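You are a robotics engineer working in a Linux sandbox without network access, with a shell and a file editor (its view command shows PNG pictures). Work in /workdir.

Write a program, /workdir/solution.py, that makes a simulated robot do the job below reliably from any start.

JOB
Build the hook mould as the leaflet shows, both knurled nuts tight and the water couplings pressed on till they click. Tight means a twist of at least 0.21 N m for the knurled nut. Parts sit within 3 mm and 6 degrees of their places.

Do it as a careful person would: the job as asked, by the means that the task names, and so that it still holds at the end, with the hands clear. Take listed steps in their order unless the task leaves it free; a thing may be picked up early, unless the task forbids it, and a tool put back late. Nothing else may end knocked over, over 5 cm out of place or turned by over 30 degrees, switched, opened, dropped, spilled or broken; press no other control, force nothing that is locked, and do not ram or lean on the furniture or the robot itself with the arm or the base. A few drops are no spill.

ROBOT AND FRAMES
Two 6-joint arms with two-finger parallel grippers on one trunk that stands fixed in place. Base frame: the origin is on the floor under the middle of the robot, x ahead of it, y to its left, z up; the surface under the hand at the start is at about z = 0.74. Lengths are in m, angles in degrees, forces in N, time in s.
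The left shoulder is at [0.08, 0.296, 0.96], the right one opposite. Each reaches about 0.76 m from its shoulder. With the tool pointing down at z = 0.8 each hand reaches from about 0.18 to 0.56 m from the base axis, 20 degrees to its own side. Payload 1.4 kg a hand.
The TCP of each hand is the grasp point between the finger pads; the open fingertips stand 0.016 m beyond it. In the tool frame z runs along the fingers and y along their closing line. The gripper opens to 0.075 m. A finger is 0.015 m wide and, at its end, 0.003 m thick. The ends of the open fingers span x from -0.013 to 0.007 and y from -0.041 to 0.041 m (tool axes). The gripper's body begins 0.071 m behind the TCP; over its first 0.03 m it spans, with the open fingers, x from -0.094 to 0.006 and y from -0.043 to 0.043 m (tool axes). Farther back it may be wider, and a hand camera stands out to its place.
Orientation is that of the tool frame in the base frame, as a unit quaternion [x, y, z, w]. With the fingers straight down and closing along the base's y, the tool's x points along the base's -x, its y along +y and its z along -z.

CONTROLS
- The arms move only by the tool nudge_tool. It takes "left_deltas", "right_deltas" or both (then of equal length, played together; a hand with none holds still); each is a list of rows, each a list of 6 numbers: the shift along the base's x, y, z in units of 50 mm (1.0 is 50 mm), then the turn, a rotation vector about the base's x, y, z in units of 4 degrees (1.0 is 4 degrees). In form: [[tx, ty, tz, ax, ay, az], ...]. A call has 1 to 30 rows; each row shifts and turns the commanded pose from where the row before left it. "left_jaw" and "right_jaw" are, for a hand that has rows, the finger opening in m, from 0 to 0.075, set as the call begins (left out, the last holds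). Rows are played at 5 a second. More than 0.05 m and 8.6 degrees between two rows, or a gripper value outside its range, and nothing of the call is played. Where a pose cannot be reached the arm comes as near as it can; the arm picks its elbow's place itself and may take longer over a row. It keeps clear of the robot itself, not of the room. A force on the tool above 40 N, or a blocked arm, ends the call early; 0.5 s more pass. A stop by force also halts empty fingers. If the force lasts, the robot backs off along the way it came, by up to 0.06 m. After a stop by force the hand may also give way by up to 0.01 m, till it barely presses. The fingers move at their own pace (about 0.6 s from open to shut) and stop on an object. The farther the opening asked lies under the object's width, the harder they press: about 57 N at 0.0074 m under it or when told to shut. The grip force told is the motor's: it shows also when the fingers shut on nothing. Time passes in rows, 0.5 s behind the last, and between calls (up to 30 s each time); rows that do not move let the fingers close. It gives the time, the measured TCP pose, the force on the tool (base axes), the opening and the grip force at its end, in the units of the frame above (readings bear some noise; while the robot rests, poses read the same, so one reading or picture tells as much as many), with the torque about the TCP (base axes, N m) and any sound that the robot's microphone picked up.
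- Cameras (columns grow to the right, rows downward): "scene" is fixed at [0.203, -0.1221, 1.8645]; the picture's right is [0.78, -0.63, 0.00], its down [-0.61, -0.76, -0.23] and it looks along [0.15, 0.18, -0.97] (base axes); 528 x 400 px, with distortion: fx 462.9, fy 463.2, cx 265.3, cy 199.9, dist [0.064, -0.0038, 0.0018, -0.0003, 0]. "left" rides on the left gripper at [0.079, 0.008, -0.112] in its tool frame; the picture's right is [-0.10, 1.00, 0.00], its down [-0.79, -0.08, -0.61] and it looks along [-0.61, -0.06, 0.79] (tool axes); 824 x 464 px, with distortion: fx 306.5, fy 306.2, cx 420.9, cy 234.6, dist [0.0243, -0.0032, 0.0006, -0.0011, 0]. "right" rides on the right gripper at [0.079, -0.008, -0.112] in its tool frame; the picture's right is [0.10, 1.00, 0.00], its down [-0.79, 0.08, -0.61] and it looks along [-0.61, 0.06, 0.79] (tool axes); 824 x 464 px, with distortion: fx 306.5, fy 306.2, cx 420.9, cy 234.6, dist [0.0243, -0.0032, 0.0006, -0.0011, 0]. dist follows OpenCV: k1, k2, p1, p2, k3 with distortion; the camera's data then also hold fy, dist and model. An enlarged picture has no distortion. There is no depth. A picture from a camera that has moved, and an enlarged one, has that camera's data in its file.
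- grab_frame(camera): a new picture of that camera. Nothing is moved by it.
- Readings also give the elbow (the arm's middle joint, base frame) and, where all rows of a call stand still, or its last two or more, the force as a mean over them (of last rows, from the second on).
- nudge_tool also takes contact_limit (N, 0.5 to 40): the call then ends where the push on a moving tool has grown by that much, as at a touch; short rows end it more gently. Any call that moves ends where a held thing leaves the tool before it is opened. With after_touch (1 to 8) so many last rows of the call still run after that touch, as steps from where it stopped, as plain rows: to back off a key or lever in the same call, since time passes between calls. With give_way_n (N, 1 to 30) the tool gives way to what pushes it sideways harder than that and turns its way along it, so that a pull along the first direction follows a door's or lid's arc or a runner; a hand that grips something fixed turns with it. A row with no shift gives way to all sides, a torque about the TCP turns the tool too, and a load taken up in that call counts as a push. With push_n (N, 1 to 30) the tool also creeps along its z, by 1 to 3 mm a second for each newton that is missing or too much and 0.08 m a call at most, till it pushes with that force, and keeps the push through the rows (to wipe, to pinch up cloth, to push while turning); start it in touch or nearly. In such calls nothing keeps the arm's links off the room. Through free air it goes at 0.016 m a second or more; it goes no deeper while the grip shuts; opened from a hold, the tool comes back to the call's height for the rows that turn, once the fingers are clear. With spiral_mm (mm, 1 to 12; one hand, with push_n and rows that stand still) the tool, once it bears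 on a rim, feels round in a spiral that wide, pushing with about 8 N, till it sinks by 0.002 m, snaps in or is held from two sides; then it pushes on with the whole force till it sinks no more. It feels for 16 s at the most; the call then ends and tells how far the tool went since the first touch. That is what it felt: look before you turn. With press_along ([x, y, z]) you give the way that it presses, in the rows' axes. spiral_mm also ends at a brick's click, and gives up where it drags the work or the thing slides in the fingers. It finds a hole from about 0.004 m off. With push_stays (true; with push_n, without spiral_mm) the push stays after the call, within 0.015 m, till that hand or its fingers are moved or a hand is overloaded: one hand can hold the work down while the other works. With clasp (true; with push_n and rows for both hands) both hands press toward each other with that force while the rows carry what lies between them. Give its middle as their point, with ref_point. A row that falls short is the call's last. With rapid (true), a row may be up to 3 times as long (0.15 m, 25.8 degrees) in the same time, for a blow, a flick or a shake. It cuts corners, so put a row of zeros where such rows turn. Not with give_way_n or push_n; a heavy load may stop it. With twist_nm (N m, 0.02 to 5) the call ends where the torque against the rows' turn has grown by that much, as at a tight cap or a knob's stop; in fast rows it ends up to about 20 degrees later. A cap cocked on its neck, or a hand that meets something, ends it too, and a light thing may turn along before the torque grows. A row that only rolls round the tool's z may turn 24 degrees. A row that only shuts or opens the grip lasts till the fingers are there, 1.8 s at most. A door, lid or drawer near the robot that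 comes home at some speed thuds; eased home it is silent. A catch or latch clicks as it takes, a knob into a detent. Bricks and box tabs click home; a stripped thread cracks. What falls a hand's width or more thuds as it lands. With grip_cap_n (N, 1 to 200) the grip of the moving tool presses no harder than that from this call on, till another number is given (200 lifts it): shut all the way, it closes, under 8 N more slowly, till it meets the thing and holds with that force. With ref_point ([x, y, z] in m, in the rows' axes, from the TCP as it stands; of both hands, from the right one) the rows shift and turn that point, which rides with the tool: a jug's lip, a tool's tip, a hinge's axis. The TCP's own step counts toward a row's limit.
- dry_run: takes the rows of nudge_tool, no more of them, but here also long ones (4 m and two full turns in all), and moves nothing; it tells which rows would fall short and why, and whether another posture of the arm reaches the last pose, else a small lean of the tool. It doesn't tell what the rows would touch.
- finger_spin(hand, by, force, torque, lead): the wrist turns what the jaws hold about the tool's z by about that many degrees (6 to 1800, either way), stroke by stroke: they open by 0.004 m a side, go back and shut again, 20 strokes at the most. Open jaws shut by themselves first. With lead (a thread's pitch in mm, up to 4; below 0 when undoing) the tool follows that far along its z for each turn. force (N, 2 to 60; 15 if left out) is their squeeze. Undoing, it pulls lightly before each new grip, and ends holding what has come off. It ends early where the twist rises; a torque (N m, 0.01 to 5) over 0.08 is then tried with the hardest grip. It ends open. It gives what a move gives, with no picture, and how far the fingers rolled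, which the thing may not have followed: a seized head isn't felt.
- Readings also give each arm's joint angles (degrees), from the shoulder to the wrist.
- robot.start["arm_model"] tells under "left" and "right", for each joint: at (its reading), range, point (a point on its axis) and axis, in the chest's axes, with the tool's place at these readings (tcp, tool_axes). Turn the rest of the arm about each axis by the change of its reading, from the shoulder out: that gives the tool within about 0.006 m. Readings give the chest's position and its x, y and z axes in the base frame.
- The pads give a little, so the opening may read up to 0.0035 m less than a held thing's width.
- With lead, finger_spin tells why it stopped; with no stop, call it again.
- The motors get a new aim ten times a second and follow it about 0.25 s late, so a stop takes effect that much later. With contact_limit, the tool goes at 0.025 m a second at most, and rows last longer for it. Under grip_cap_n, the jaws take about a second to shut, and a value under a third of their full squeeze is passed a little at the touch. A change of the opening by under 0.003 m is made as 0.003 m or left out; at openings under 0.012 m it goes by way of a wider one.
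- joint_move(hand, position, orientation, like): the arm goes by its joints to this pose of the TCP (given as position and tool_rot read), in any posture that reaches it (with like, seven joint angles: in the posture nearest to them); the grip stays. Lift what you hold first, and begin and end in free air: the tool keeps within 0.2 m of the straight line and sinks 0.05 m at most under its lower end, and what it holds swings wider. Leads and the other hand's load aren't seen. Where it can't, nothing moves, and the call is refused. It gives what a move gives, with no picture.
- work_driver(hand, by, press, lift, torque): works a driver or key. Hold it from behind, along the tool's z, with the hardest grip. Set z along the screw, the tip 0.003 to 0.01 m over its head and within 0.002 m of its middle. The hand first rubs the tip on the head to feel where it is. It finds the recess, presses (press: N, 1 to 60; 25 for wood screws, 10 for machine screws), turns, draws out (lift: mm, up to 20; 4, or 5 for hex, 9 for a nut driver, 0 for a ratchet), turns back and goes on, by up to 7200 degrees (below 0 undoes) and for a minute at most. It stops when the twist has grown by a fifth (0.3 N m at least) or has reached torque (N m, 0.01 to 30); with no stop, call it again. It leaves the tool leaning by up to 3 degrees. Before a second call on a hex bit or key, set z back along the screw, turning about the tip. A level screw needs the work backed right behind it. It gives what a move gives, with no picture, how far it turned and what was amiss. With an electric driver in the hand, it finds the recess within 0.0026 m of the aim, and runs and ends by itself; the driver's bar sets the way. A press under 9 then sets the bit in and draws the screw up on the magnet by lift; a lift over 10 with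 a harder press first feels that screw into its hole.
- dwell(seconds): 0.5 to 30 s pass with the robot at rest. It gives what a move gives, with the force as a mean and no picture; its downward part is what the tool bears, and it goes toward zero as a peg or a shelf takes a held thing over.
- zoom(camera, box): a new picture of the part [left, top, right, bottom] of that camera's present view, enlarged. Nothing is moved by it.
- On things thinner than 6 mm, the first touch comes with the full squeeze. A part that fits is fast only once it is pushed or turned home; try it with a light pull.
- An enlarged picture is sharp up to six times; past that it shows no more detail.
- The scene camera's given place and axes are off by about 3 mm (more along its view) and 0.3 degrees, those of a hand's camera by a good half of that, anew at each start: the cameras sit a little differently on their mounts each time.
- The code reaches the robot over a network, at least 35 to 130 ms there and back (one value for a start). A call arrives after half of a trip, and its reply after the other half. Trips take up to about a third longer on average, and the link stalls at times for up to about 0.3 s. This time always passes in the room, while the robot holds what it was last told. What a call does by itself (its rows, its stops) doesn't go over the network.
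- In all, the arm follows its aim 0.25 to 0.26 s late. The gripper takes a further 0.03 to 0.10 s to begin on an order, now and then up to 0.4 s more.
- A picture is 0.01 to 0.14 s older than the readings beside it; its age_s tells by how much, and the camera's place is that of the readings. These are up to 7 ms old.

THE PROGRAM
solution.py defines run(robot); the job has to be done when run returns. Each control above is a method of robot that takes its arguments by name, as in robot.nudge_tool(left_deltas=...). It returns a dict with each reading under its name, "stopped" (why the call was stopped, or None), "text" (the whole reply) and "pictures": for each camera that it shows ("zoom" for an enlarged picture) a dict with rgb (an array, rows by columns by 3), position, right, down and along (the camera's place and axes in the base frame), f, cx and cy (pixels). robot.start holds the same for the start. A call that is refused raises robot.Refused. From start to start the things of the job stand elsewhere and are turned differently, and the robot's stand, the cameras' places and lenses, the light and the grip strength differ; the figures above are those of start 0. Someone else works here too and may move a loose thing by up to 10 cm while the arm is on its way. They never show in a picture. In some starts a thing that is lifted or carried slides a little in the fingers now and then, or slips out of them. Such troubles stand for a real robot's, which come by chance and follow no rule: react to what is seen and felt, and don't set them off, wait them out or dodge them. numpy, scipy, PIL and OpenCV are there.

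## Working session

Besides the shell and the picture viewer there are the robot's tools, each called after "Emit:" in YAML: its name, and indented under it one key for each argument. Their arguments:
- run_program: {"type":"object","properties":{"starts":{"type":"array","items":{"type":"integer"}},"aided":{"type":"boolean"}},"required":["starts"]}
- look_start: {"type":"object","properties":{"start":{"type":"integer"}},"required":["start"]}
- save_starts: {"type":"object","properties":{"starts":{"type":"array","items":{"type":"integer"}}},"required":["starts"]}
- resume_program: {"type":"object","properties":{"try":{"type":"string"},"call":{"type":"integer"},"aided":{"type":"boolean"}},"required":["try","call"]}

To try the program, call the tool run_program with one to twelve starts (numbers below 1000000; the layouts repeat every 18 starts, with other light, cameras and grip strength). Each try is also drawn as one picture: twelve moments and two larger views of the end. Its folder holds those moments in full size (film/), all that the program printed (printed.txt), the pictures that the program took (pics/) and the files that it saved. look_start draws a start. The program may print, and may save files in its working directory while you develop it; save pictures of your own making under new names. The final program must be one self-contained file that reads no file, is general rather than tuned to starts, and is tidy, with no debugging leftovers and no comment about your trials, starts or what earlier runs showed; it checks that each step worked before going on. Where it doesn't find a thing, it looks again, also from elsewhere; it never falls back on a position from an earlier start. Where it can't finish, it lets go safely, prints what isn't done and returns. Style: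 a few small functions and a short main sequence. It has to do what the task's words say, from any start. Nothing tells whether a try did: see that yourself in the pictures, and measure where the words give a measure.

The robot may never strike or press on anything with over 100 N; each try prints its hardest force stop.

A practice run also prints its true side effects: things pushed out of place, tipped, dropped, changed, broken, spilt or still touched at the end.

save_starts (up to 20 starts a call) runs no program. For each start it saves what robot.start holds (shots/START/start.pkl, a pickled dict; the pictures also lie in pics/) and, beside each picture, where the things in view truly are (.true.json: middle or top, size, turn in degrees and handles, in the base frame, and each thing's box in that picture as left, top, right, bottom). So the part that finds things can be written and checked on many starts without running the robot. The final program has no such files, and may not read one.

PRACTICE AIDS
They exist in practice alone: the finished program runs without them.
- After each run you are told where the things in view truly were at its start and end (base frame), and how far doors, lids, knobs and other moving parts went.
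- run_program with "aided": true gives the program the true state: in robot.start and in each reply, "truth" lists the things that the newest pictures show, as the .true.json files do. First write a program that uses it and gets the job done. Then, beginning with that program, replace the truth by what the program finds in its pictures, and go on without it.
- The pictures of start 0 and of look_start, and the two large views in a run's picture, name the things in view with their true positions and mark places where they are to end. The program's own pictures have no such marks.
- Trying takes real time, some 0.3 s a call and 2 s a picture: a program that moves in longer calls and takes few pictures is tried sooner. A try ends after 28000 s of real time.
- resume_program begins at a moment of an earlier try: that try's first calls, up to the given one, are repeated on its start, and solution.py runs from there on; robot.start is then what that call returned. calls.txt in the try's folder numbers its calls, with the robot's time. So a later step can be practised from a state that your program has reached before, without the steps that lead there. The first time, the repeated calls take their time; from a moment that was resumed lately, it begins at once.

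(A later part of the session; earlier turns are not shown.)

```bash
cd /workdir && wc -l src/*.py
```

```text
  173 src/a_geometry.py
   85 src/b_parts.py
  226 src/c_arm.py
  209 src/d_fit.py
  138 src/e_find.py
  191 src/f_world.py
  227 src/g_plan.py
  422 src/h_work.py
 1671 total
```

```bash
cd /workdir && cat src/a_geometry.py src/b_parts.py src/c_arm.py
```

```text
import functools

import cv2
import numpy as np
from scipy.spatial import ConvexHull
from scipy.spatial.transform import Rotation

cv2.setNumThreads(1)

# ---------------------------------------------------------------- geometry

TABLE = 740.0
BARE, GREY, BRASS, RED, BLUE, UNSEEN = range(6)
RANDOM = np.random.default_rng(0)


def turn(axis, degrees):
    """Rotation matrix about a coordinate axis (0, 1, 2)."""
    c, s = np.cos(np.radians(degrees)), np.sin(np.radians(degrees))
    i, j = (axis + 1) % 3, (axis + 2) % 3
    R = np.zeros(c.shape + (3, 3))
    R[..., axis, axis], R[..., i, i], R[..., i, j], R[..., j, i], R[..., j, j] = 1, c, -s, s, c
    return R


def pose(p=(0, 0, 0), R=np.eye(3)):
    T = np.zeros(R.shape[:-2] + (4, 4))
    T[..., :3, :3], T[..., :3, 3], T[..., 3, 3] = R, p, 1
    return T


def flat(x, y, z, yaw=0.0):
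    return pose((x, y, z), turn(2, yaw))


def inv(T):
    return pose(-T[:3, :3].T @ T[:3, 3], T[:3, :3].T)


def apply(T, points):
    """Points moved by one pose, or by each of many."""
    return np.asarray(points, float) @ T[..., :3, :3].swapaxes(-1, -2) + (T[:, None, :3, 3] if T.ndim > 2 else T[:3, 3])


def from_twist(v):
    """Pose from a shift and a rotation vector in degrees."""
    return pose(v[:3], cv2.Rodrigues(np.radians(np.asarray(v[3:], float)))[0])


def to_twist(T):
    return np.r_[T[:3, 3], Rotation.from_matrix(T[:3, :3]).as_rotvec(degrees=True)]


def raised(T, height):
    return pose((0, 0, height)) @ T


def heading(T):
    return np.degrees(np.arctan2(T[1, 0], T[0, 0]))


def lean(T):
    return np.degrees(np.arccos(np.clip(T[2, 2], -1, 1)))


def norm(v):
    return np.sqrt(np.einsum("...i,...i", v, v))


def from_twists(twists):
    return pose(twists[:, :3], Rotation.from_rotvec(twists[:, 3:], degrees=True).as_matrix())


def some(count, limit):
    """Indices of at most `limit` items, evenly spread."""
    return np.linspace(0, count - 1, min(count, limit)).astype(int)


class Shape:
    """Convex solids (for hiding and collisions) and the edges that a camera can see."""

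    FACES = 18

    def __init__(self, tint=GREY):
        self.tint, self.corners, self.rods, self.planes = tint, [], [], np.zeros((0, self.FACES, 4))
        self.points, self.steps, self.skin = np.zeros((3, 0, 3))
        self.tints = np.zeros(0, int)

    def solid(self, corners, tint=None):
        hull = ConvexHull(corners)
        self.planes = np.r_[self.planes, [np.resize(np.unique(hull.equations.round(5), axis=0), (self.FACES, 4))]]
        weights = RANDOM.dirichlet((0.6, 0.6, 0.6), int(hull.area / 8 / len(hull.simplices)) + 5)
        skin = np.vstack([hull.points, *(weights @ hull.points[hull.simplices])])
        skin = skin[np.unique(np.floor(skin / max(3, hull.area ** 0.5 / 30)), axis=0, return_index=True)[1]]
        self.skin, self.tints = np.r_[self.skin, skin], np.r_[self.tints, [tint or self.tint] * len(skin)]
        self.corners.append(hull.points)
        self.centres = np.array([(c.min(0) + c.max(0)) / 2 for c in self.corners])
        self.radii = np.array([norm(c - m).max() for c, m in zip(self.corners, self.centres)])
        self.low, self.high = np.vstack(self.corners).min(0), np.vstack(self.corners).max(0)
        return self

    def line(self, *path):
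        for a, b in zip(np.array(path[:-1], float), np.array(path[1:], float)):
            n = int(np.ceil(norm(b - a) / (2.5 if norm(b - a) < 60 else 5)))
            self.points = np.r_[self.points, a + (np.arange(n)[:, None] + 0.5) / n * (b - a)]
            self.steps = np.r_[self.steps, np.tile((b - a) / n, (n, 1))]
        return self

    def outline(self, corners, z):
        return self.line(*[(x, y, z) for x, y in corners + corners[:1]])

    def circle(self, x, y, r, z):
        a = np.linspace(0, 2 * np.pi, int(8 + 2 * r), endpoint=False)
        self.points = np.r_[self.points, np.c_[x + r * np.cos(a), y + r * np.sin(a), 0 * a + z]]
        self.steps = np.r_[self.steps, np.c_[-np.sin(a), np.cos(a), 0 * a] * r * a[1]]
        return self

    def block(self, x0, x1, y0, y1, z0, z1):
        return self.solid([(x, y, z) for x in (x0, x1) for y in (y0, y1) for z in (z0, z1)])

    def frame(self, length, width, z0, z1):
        corners = rectangle(0, length, width)
        for x, y in corners:
            self.line((x, y, z0), (x, y, z1))
        return self.outline(corners, z0).outline(corners, z1)

    def box(self, length, width, height, bevel=0.0):
        x, y = length / 2 - bevel, width / 2 - bevel
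        return self.block(-x, x, -y, y, bevel, height - bevel).frame(2 * x, 2 * y, bevel, height - bevel)

    def rod(self, x, y, r, z0, z1, rims=(), tint=None):
        a = np.arange(16) * np.pi / 8
        self.solid([(x + r * c, y + r * s, z) for c, s in zip(np.cos(a), np.sin(a)) for z in (z0, z1)], tint)
        self.rods += [(x, y, r, z) for z in np.arange(z0 + 1.25, z1, 2.5)]
        for z in rims:
            self.circle(x, y, r, z)
        return self

    def edges(self, eye):
        """Edge points and their steps along the edge, with the outlines of rods as seen from eye."""
        if not self.rods:
            return self.points, self.steps
        x, y, r, z = np.array(self.rods * 2).T
        side = np.repeat([1, -1], len(self.rods))
        away = np.maximum(np.hypot(eye[0] - x, eye[1] - y), r)
        a = np.arctan2(eye[1] - y, eye[0] - x) + side * np.arccos(r / away)
        outline = np.c_[x + r * np.cos(a), y + r * np.sin(a), z]
        return np.r_[self.points, outline], np.r_[self.steps, np.tile((0, 0, 2.5), (len(z), 1))]


def rectangle(x, length, width):
    return [(x + i * length / 2, j * width / 2) for i, j in ((-1, -1), (1, -1), (1, 1), (-1, 1))]


class Body:
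    """Something with a pose that pictures can improve."""

    def __init__(self, kind, T, stance=np.eye(4), shape=None):
        self.kind, self.pose, self.stance, self.shape = kind, T, stance, shape or SHAPES[kind]
        self.sigma, self.share = 3.0, None

    def footing(self):
        """The level frame on the table under a body that rests in its stance."""
        T = self.pose @ inv(self.stance)
        return flat(*T[:2, 3], TABLE, heading(T))

    def drop(self, eye):
        """Shift the body along the line of sight till it rests on the table."""
        ray, height = self.pose[:3, 3] - eye, (self.pose @ inv(self.stance))[2, 3] - TABLE
        self.pose = pose(-ray * height * ray[2] / (ray[2] ** 2 + 0.05 * ray @ ray)) @ self.pose
        self.pose = self.footing() @ self.stance


# ---------------------------------------------------------------- the parts (origin: middle of the underside)

POST, GUIDE, NIPPLE = 106, 49, 58
POCKETS = (-69, -29, 29, 69)
PINS = ((-63, 8.5), (-23, 8.5), (23, -8.5), (63, -8.5))
HOOK = [(-13.3, 16.9), (-3.4, 20.7), (6, 17), (7.7, 6.7), (2.5, 3.6), (0.4, 6.4), (3.5, 8.6), (2.4, 13.9), (-3.5, 16.3),
        (-9.8, 13.8), (-9.9, -3.9), (13, -9.5), (14.9, -12.5), (14.6, -16.5), (12, -19.3), (-12.5, -21.3), (-15.3, -19.2)]


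def make_shapes():
    base, ejector, cover = Shape().box(262, 80, 16), Shape(RED).box(176, 50, 10), Shape().box(242, 56, 12)
    pocket = Shape().block(-121, 121, -28, 28, 0, 10).frame(242, 56, 0, 16)
    spacer = Shape().box(30, 56, 30).circle(0, 0, 6.6, 30)
    runner = Shape().box(14, 48, 16, 0.45)
    for k in (-1, 1):
        base.rod(k * POST, 0, 6, 16, 83, [16]).rod(k * POST, 0, 5.2, 83, 96.5).circle(k * POST, 0, 4, 98)
        base.rod(k * GUIDE, 0, 4, 16, 40, [16]).circle(k * GUIDE, 0, 2.2, 44).rod(k * POST, k * 19, 2.5, 16, 22)
        spacer.circle(0, k * 19, 3.1, 30)
        ejector.circle(k * GUIDE, 0, 4.5, 10)
        pocket.block(-121, 121, k * 24.5, k * 28, 10, 16).circle(k * POST, 0, 6.6, 16)
        for x0, x1 in ((7.5, 10.5), (47.5, 50.5), (87.5, 121)):
            pocket.block(k * x0, k * x1, -28, 28, 10, 16)
        runner.line((-7, 2 * k, 16), (7, 2 * k, 16))
        cover.circle(k * POST, 0, 6.6, 12).rod(k * NIPPLE, 0, 3.6, 12, 20, [12], BRASS).circle(k * NIPPLE, 0, 2, 22)
    for x, y in PINS:
        ejector.rod(x, y, 2, 10, 53, tint=UNSEEN)
        pocket.circle(x, y, 2.6, 10)
    for x in (0, *POCKETS):
        pocket.outline(rectangle(x, 37 if x else 15, 49), 16).outline(rectangle(x, 37 if x else 15, 49), 10)
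    insert = Shape(BRASS).box(36, 48, 16, 0.35).circle(-6.1, -8.4, 2.55, 16).outline(HOOK, 16.1)
    return {
        "base": base, "pocket plate": pocket, "cover plate": cover.circle(0, 0, 6.6, 12), "ejector plate": ejector,
        "spacer": spacer, "insert": insert.outline([(-9.3, -12.5), (9.4, -13.1), (9.4, -15.6), (-9.3, -15.3)], 16.1),
        "wooden block": Shape(BRASS).box(40, 40, 20).circle(0, 0, 7, 20),
        "ring": Shape().rod(0, 0, 23, 0, 10, [0, 10]).circle(0, 0, 11.7, 10),
        "runner bar": runner,
        "coupling": Shape(BLUE).rod(0, 0, 9, 0, 16.2, [0, 16.2]).circle(0, 0, 4.2, 0)
        .rod(0, 0, 8.5, 16.2, 18.2, [18.2], BRASS).rod(0, 0, 4.1, 18.2, 33.7, tint=BRASS).circle(0, 0, 3.6, 33.7),
        "nut": Shape(BRASS).rod(0, 0, 14.9, 3.5, 14, [3.5, 14]).rod(0, 0, 10, 0, 3.5).circle(0, 0, 5.2, 14),
        "bush": Shape().rod(0, 0, 11, 11.5, 28, [11.5, 28]).rod(0, 0, 5.8, 0, 11.5).circle(0, 0, 9.3, 29.7),
        "spring": Shape(BLUE).rod(0, 0, 7.8, 1.2, 18.8, [1.2, 18.8]).circle(0, 0, 5.5, 18.8),
    }


@functools.lru_cache(maxsize=None)
def hand_shape(gap):
    """The gripper with its camera and wrist, in the tool frame."""
    hand = Shape().block(-94, 8, -45, 45, -105, -70).block(-85, 5, -38, 38, -210, -105).block(5, 94, -22, 22, -140, -116)
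    sections = ((16, -5, 3), (-9, -31, 7.5), (-54, -90, 26))
    for k in (-1, 1):
        for piece in (sections[:2], sections[1:]):
            hand.solid([(x, k * (gap / 2 + y), z) for z, back, width in piece for x in (back, 7) for y in (0, width)])
        hand.block(-94, 8, k * gap / 2, k * (gap / 2 + 28), -75, -54)
    return hand


def finger_outline(gap):
    """The fingers' outlines as their own camera sees them."""
    fingers = Shape().block(0, 1, 0, 1, -201, -200)
    for k in (-1, 1):
        for path in (((7.5, 2.15, 12.1), (7.5, 6.55, -12.9), (7.5, 18.6, -41.9)), ((7.5, -0.2, 13.2), (7.5, 1.8, 13.2)),
                     ((-10.8, 0, 10.1), (-25.4, 0, -10.9), (-38.6, 0, -31.9))):
            fingers.line(*[(x, k * (gap / 2 + y), z) for x, y, z in path])
    return fingers


SHAPES = make_shapes()
COUNTS = dict.fromkeys(SHAPES, 1) | {"spacer": 2, "spring": 2, "insert": 4, "nut": 2, "coupling": 2}
TURNS = dict.fromkeys(SHAPES, 180) | dict.fromkeys(("ring", "nut", "bush", "spring", "coupling"), 0) | {"insert": 360}
WAISTS = {"spacer": 15, "insert": 8, "runner bar": 8, "spring": 9.5, "nut": 8.7, "bush": 19.7, "ring": 5, "coupling": 11}
UPRIGHT = np.eye(4)


def stances(kind):
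    """The ways in which a thing can rest on the table; the usual one comes first."""
    if kind not in WAISTS:
        return [UPRIGHT]
    rolls = {"spacer": [(0, 90), (1, 90)], "spring": [(1, 90)], "coupling": [(1, 90)], "ring": [(1, 90)],
             "runner bar": [(1, 90), (1, 180), (0, 90)], "insert": [(1, 180), (1, 90), (1, -90), (0, 90), (0, -90)]}
    turned = [pose(R=turn(*roll)) @ pose((0, 0, -WAISTS[kind])) for roll in rolls.get(kind, [(1, 90), (1, 180)])]
    turned = [raised(T, -apply(T, np.vstack(SHAPES[kind].corners))[:, 2].min()) for T in turned]
    return turned + [UPRIGHT] if kind == "coupling" else [UPRIGHT] + turned


STANCES = {kind: stances(kind) for kind in SHAPES}
# ---------------------------------------------------------------- arms

LINKS = ((0, 0, 0), (20, 0, 0), (0, 0, 264), (0, 0, 252.2), (0, 0, 74), (0, 0, 0))
AXES = (2, 1, 1, 1, 0, 2)
BENT = np.array([0, 0, -13.76, 13.76, 0, 0])
LOW, HIGH = np.array([[-148, -88, 26, -88, -88, -118], [148, 118, 175, 88, 88, 118]])
STIFFNESS = np.radians([80, 80, 80, 8, 7, 7])
TCP, PAD = pose((44, 0, 166.3)), pose((1, 0, 10))
DOWN, LEANS = pose(R=turn(1, 180)), pose(R=turn(1, sorted(range(-45, 46), key=abs)))
HAND_POINTS = np.array([c for corners in hand_shape(60).corners for c in corners if c[2] < -60 or c[2] > 0])
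MOUNTS = {"left": (79, 7.75, -112, -28.41, -31.36, 91.78), "right": (79, -7.75, -112, -30.56, -27.74, 81.13)}


class Trouble(Exception):
    """A step did not go as planned."""


def chain(q, errors=None):
    """The frames from the shoulder to the TCP, each followed by a small error twist."""
    errors = [np.eye(4)] * 8 if errors is None else from_twists(errors)
    frames = [errors[0]]
    for link, axis, angle, error in zip(LINKS, AXES, (q + BENT).T, errors[1:]):
        frames.append(frames[-1] @ pose(link, turn(axis, angle)) @ error)
    return frames + [frames[-1] @ TCP @ errors[7]]


def solve(T):
    """Joint angles for TCP poses relative to the shoulder; out of reach gives a straight elbow."""
    R = T[..., :3, :3]
    x, y, z = np.moveaxis(T[..., :3, 3] - R @ TCP[:3, 3], -1, 0)
    swing = np.arctan2(y, x)
    c, s = np.cos(swing)[..., None], np.sin(swing)[..., None]
    out, side = c * R[..., 0, :] + s * R[..., 1, :], c * R[..., 1, :] - s * R[..., 0, :]
    pitch = np.arctan2(out[..., 2], R[..., 2, 2]) % (2 * np.pi)
    r, h = np.hypot(x, y) - 20 - 74 * np.sin(pitch), z - 74 * np.cos(pitch)
    bend = np.arccos(np.clip((r * r + h * h - 264 ** 2 - 252.2 ** 2) / (2 * 264 * 252.2), -1, 1))
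    lift = np.arctan2(r, h) - np.arctan2(252.2 * np.sin(bend), 264 + 252.2 * np.cos(bend))
    wrist = pitch - lift - bend, -np.arcsin(side[..., 2].clip(-1, 1)), np.arctan2(side[..., 0], side[..., 1])
    return np.degrees(np.stack((swing, lift, bend, *wrist), -1)) - BENT


def margin(q):
    """The degrees left to the nearest joint limit; those of a nearly straight elbow count less."""
    return np.minimum(np.minimum(q - LOW, HIGH - q).min(-1), (q[..., 2] - LOW[2]) * (q[..., 2] + 10) / 100)


def leverage(q, point):
    """The joint torques (N m) for each unit of force at a point of the tool, and of torque (base axes)."""
    frames = chain(q)
    point = apply(frames[-1], point)
    return np.array([np.r_[np.cross(F[:3, i], point - F[:3, 3]) / 1000, F[:3, i]] for F, i in zip(frames[1:], AXES)])


class Kinematics:
    """Where the hand truly is for given joint readings; a Kalman filter learns the arm's errors."""

    def __init__(self, side):
        self.shoulder = pose((60, 300 * side, 960))
        sizes = np.tile([1.5, 1.5, 1.5, 0.1, 0.1, 0.1], (9, 1))
        sizes[0, :2], sizes[7], sizes[8] = 20, (1.5, 1.5, 1.5, 0.5, 0.7, 0.5), 0.7
        self.offsets = [6 * (j + 1) + 3 + axis for j, axis in enumerate(AXES)]
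        sizes.flat[self.offsets] = 2.5
        self.errors, self.doubt, self.last = np.zeros(54), np.diag(sizes.ravel() ** 2), np.zeros(6)

    @staticmethod
    def loads(q):
        """How much the hand's weight bends each joint."""
        return -3.3 * leverage(q, (-44, 0, -116))[:, 2]

    def frames(self, q):
        return [self.shoulder @ F for F in chain(q + self.errors[48:] * self.loads(q), self.errors[:48].reshape(8, 6))]

    def tool(self, q):
        return self.frames(q)[-1]

    def ends(self):
        """The errors at the shoulder and at the tool."""
        return self.shoulder @ from_twist(self.errors[:6]), from_twist(self.errors[42:48])

    def roughly(self, T):
        """Joint readings for one or many tool poses, good to a degree."""
        stand, tool = self.ends()
        return solve(inv(stand) @ T @ inv(tool)) - self.errors[self.offsets]

    def joints(self, T):
        """Joint readings for a tool pose. Where that is out of reach, the tool leans about its fingertips."""
        (stand, tool), q = self.ends(), self.roughly(T).clip(LOW, HIGH)
        for _ in range(3):
            pivot = pose(apply(T, PAD[:3, 3]), turn(2, q[0]))
            rest = inv(self.tool(q)) @ stand @ chain(q + self.errors[self.offsets])[-1] @ tool
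            options = self.roughly(pivot @ LEANS @ (inv(pivot) @ T @ rest))
            q = options[np.abs(options - options.clip(LOW, HIGH))[:, 1:4].max(1).argmin()].clip(LOW, HIGH)
        return q

    def room(self, q, points=HAND_POINTS):
        """How far points of the hand keep from the robot's own stand and shoulder."""
        points = apply(self.shoulder @ chain(q)[-1], points)
        stand = np.max((points * (1, 0, 1) + np.abs(points) * (0, 1, 0)) - (168, 455, 894), -1)
        return np.minimum(stand, norm(points[..., :2] - self.shoulder[:2, 3]) - 96).min(-1)

    def blind(self, q):
        """May the stand hide from the camera what lies before the fingers?"""
        return self.room(q, np.linspace((79, 0, -112), (20, 0, 10), 6)) < 15

    def slope(self, q):
        frames = self.frames(q)
        H = np.hstack([carry_twist(inv(F) @ frames[-1]) for F in frames])
        return np.c_[H, H[:, self.offsets] * self.loads(q)]

    def loosen(self, degrees):
        self.doubt[self.offsets, self.offsets] += np.square(degrees)

    def expect(self, q):
        """The covariance of the tool's pose; play in the gears adds to it whenever the joints have moved."""
        motion, self.last = np.abs(q - self.last), q
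        self.loosen(np.sqrt(np.minimum(motion, 0.06) ** 2 + 1e-4 * motion + 1e-4))
        H = self.slope(q)
        return H @ self.doubt @ H.T

    def learn(self, q, T, covariance):
        """Take in a tool pose and its covariance that were fitted with this filter's own as a prior."""
        H = self.slope(q)
        prior = H @ self.doubt @ H.T
        gain = self.doubt @ H.T @ np.linalg.inv(prior)
        for _ in range(3):
            self.errors += gain @ to_twist(inv(self.tool(q)) @ T)
        self.doubt -= gain @ (prior - covariance) @ gain.T


class Arm:
    def __init__(self, robot, name):
        self.robot, self.name, self.side = robot, name, 1 if name == "left" else -1
        self.model, self.mount = Kinematics(self.side), from_twist(MOUNTS[name])
        self.held, self.grip, self.heard = None, None, ""
        self.note(robot.start)
        self.aim, self.eye_at_rest = self.q, self.eye(robot.start["pictures"][name])
        self.find_mount(View(robot.start["pictures"][name], self))

    def find_mount(self, view):
        """Correct the camera's place on the hand by where it sees the fingers."""
        fingers = Body("fingers", view.hand.pose, shape=finger_outline(self.gap))
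        fit([view], [fingers], [Hint(fingers, (2, 2, 2, 0.1, 0.1, 0.1), fingers.pose)], reaches=(8, 5, 3, 2))
        self.mount = inv(fingers.pose) @ view.camera

    def feel(self, view):
        """Find by sight how the held part lies in the fingers; it may have slid."""
        body, hand, found = self.held, view.hand, []
        length = np.abs(apply(self.grip, np.vstack(body.shape.corners))[:, 0]).max()
        slide = np.array([1, 0.3, 1, 0.4, 1.5 * min(1, 60 / length), 0.4 + (self.gap < 25) * (body.shape.high[0] > 50)])
        for spread in (0.5, 4):
            body.pose = hand.pose @ self.grip
            if spread > 1:
                body.pose = align(view, [body], [hand], hand.pose @ PAD, np.diag(spread * slide) ** 2) @ body.pose
            hint = Hint(body, spread * slide, hand.pose @ self.grip, axes=inv(self.grip) @ PAD)
            found.append((fit([view], [body], [hint], [hand], (5, 3, 2)).share[body] - 0.05 * len(found), body.pose))
            if found[0][0] > self.fit_share - 0.06:
                break
        share, T = max(found, key=lambda f: f[0])
        if share > 0.4:
            NOTE("   feel", self.fit_share, [round(f[0], 2) for f in found], to_twist(inv(hand.pose @ PAD) @ T @ inv(self.grip) @ PAD))  #D
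            self.grip, self.fit_share = inv(hand.pose) @ T, max(share, self.fit_share - 0.02)
        body.pose = hand.pose @ self.grip

    def note(self, reply):
        R = Rotation.from_quat(reply[self.name + "_tool_rot"]).as_matrix()
        self.q = solve(inv(self.model.shoulder) @ pose(np.multiply(reply[self.name + "_position"], 1000), R))
        self.gap, self.reply = 1000 * reply[self.name + "_finger_gap"], reply
        self.heard += str(reply.get("heard") or "")

    @property
    def pose(self):
        return self.model.tool(self.q)

    def hand(self):
        return Body("hand", self.pose, shape=hand_shape(round(self.gap)))

    def look(self):
        """A picture, taken once the arm has stopped swinging."""
        for _ in range(5):
            picture = self.robot.grab_frame(camera=self.name)["pictures"][self.name]
            if norm(self.eye(picture) - self.eye_at_rest) < 2.2:
                break
            NOTE("   swinging", self.eye(picture) - self.eye_at_rest)  #D
            self.play([], rest=1)
        return View(picture, self)

    def eye(self, picture):
        """How far the camera was, when it took the picture, from where the last readings put it."""
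        return np.multiply(picture["position"], 1000) - apply(self.model.shoulder @ chain(self.q)[-1], MOUNTS[self.name][:3])

    def play(self, path, step=40, jaw=None, rest=0, **options):
        """Move the aim through joint waypoints, in rows of at most `step` mm."""
        poses, path = [chain(self.aim)[-1]], [q.clip(LOW, HIGH) for q in path]
        for a, b in zip([self.aim, *path], path):
            n = int(np.ceil(max(np.abs(b - a) @ (9, 9, 8, 4.5, 3.5, 1) / step / 3, 1)))
            while True:
                leg = list(chain(np.linspace(a, b, n + 1))[-1])
                size = max(max(norm(r[:3]) * 50 / step, norm(r[3:]) * 4 / min(8.4, step / 3)) for r in rows_between(leg))
                if size <= 1:
                    break
                n = max(n + 1, int(n * size))
            poses += leg[1:]
        rows = rows_between(poses + poses[-1:] * rest)
        if jaw is not None:
            options[self.name + "_jaw"] = float(np.clip(jaw, 0, 75)) / 1000
        short = False
        for i in range(0, len(rows), 30):
            try:
                self.note(self.robot.nudge_tool(**{self.name + "_deltas": rows[i:i + 30]}, **options))
                stopped, short = self.reply["stopped"], short or "short by" in self.reply["text"]
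            except self.robot.Refused as refusal:
                stopped = str(refusal)
            if stopped:
                self.aim = self.q
                raise Trouble(stopped)
        self.aim = self.q if short else [self.aim, *path][-1]
        CALL(self)  #D

    def jaw(self, gap, force=200):
        self.play([], jaw=gap, rest=4, grip_cap_n=force)


def rows_between(poses):
    return [[*(b[:3, 3] - a[:3, 3]) / 50, *to_twist(b @ inv(a))[3:] / 4] for a, b in zip(poses, poses[1:])]
```

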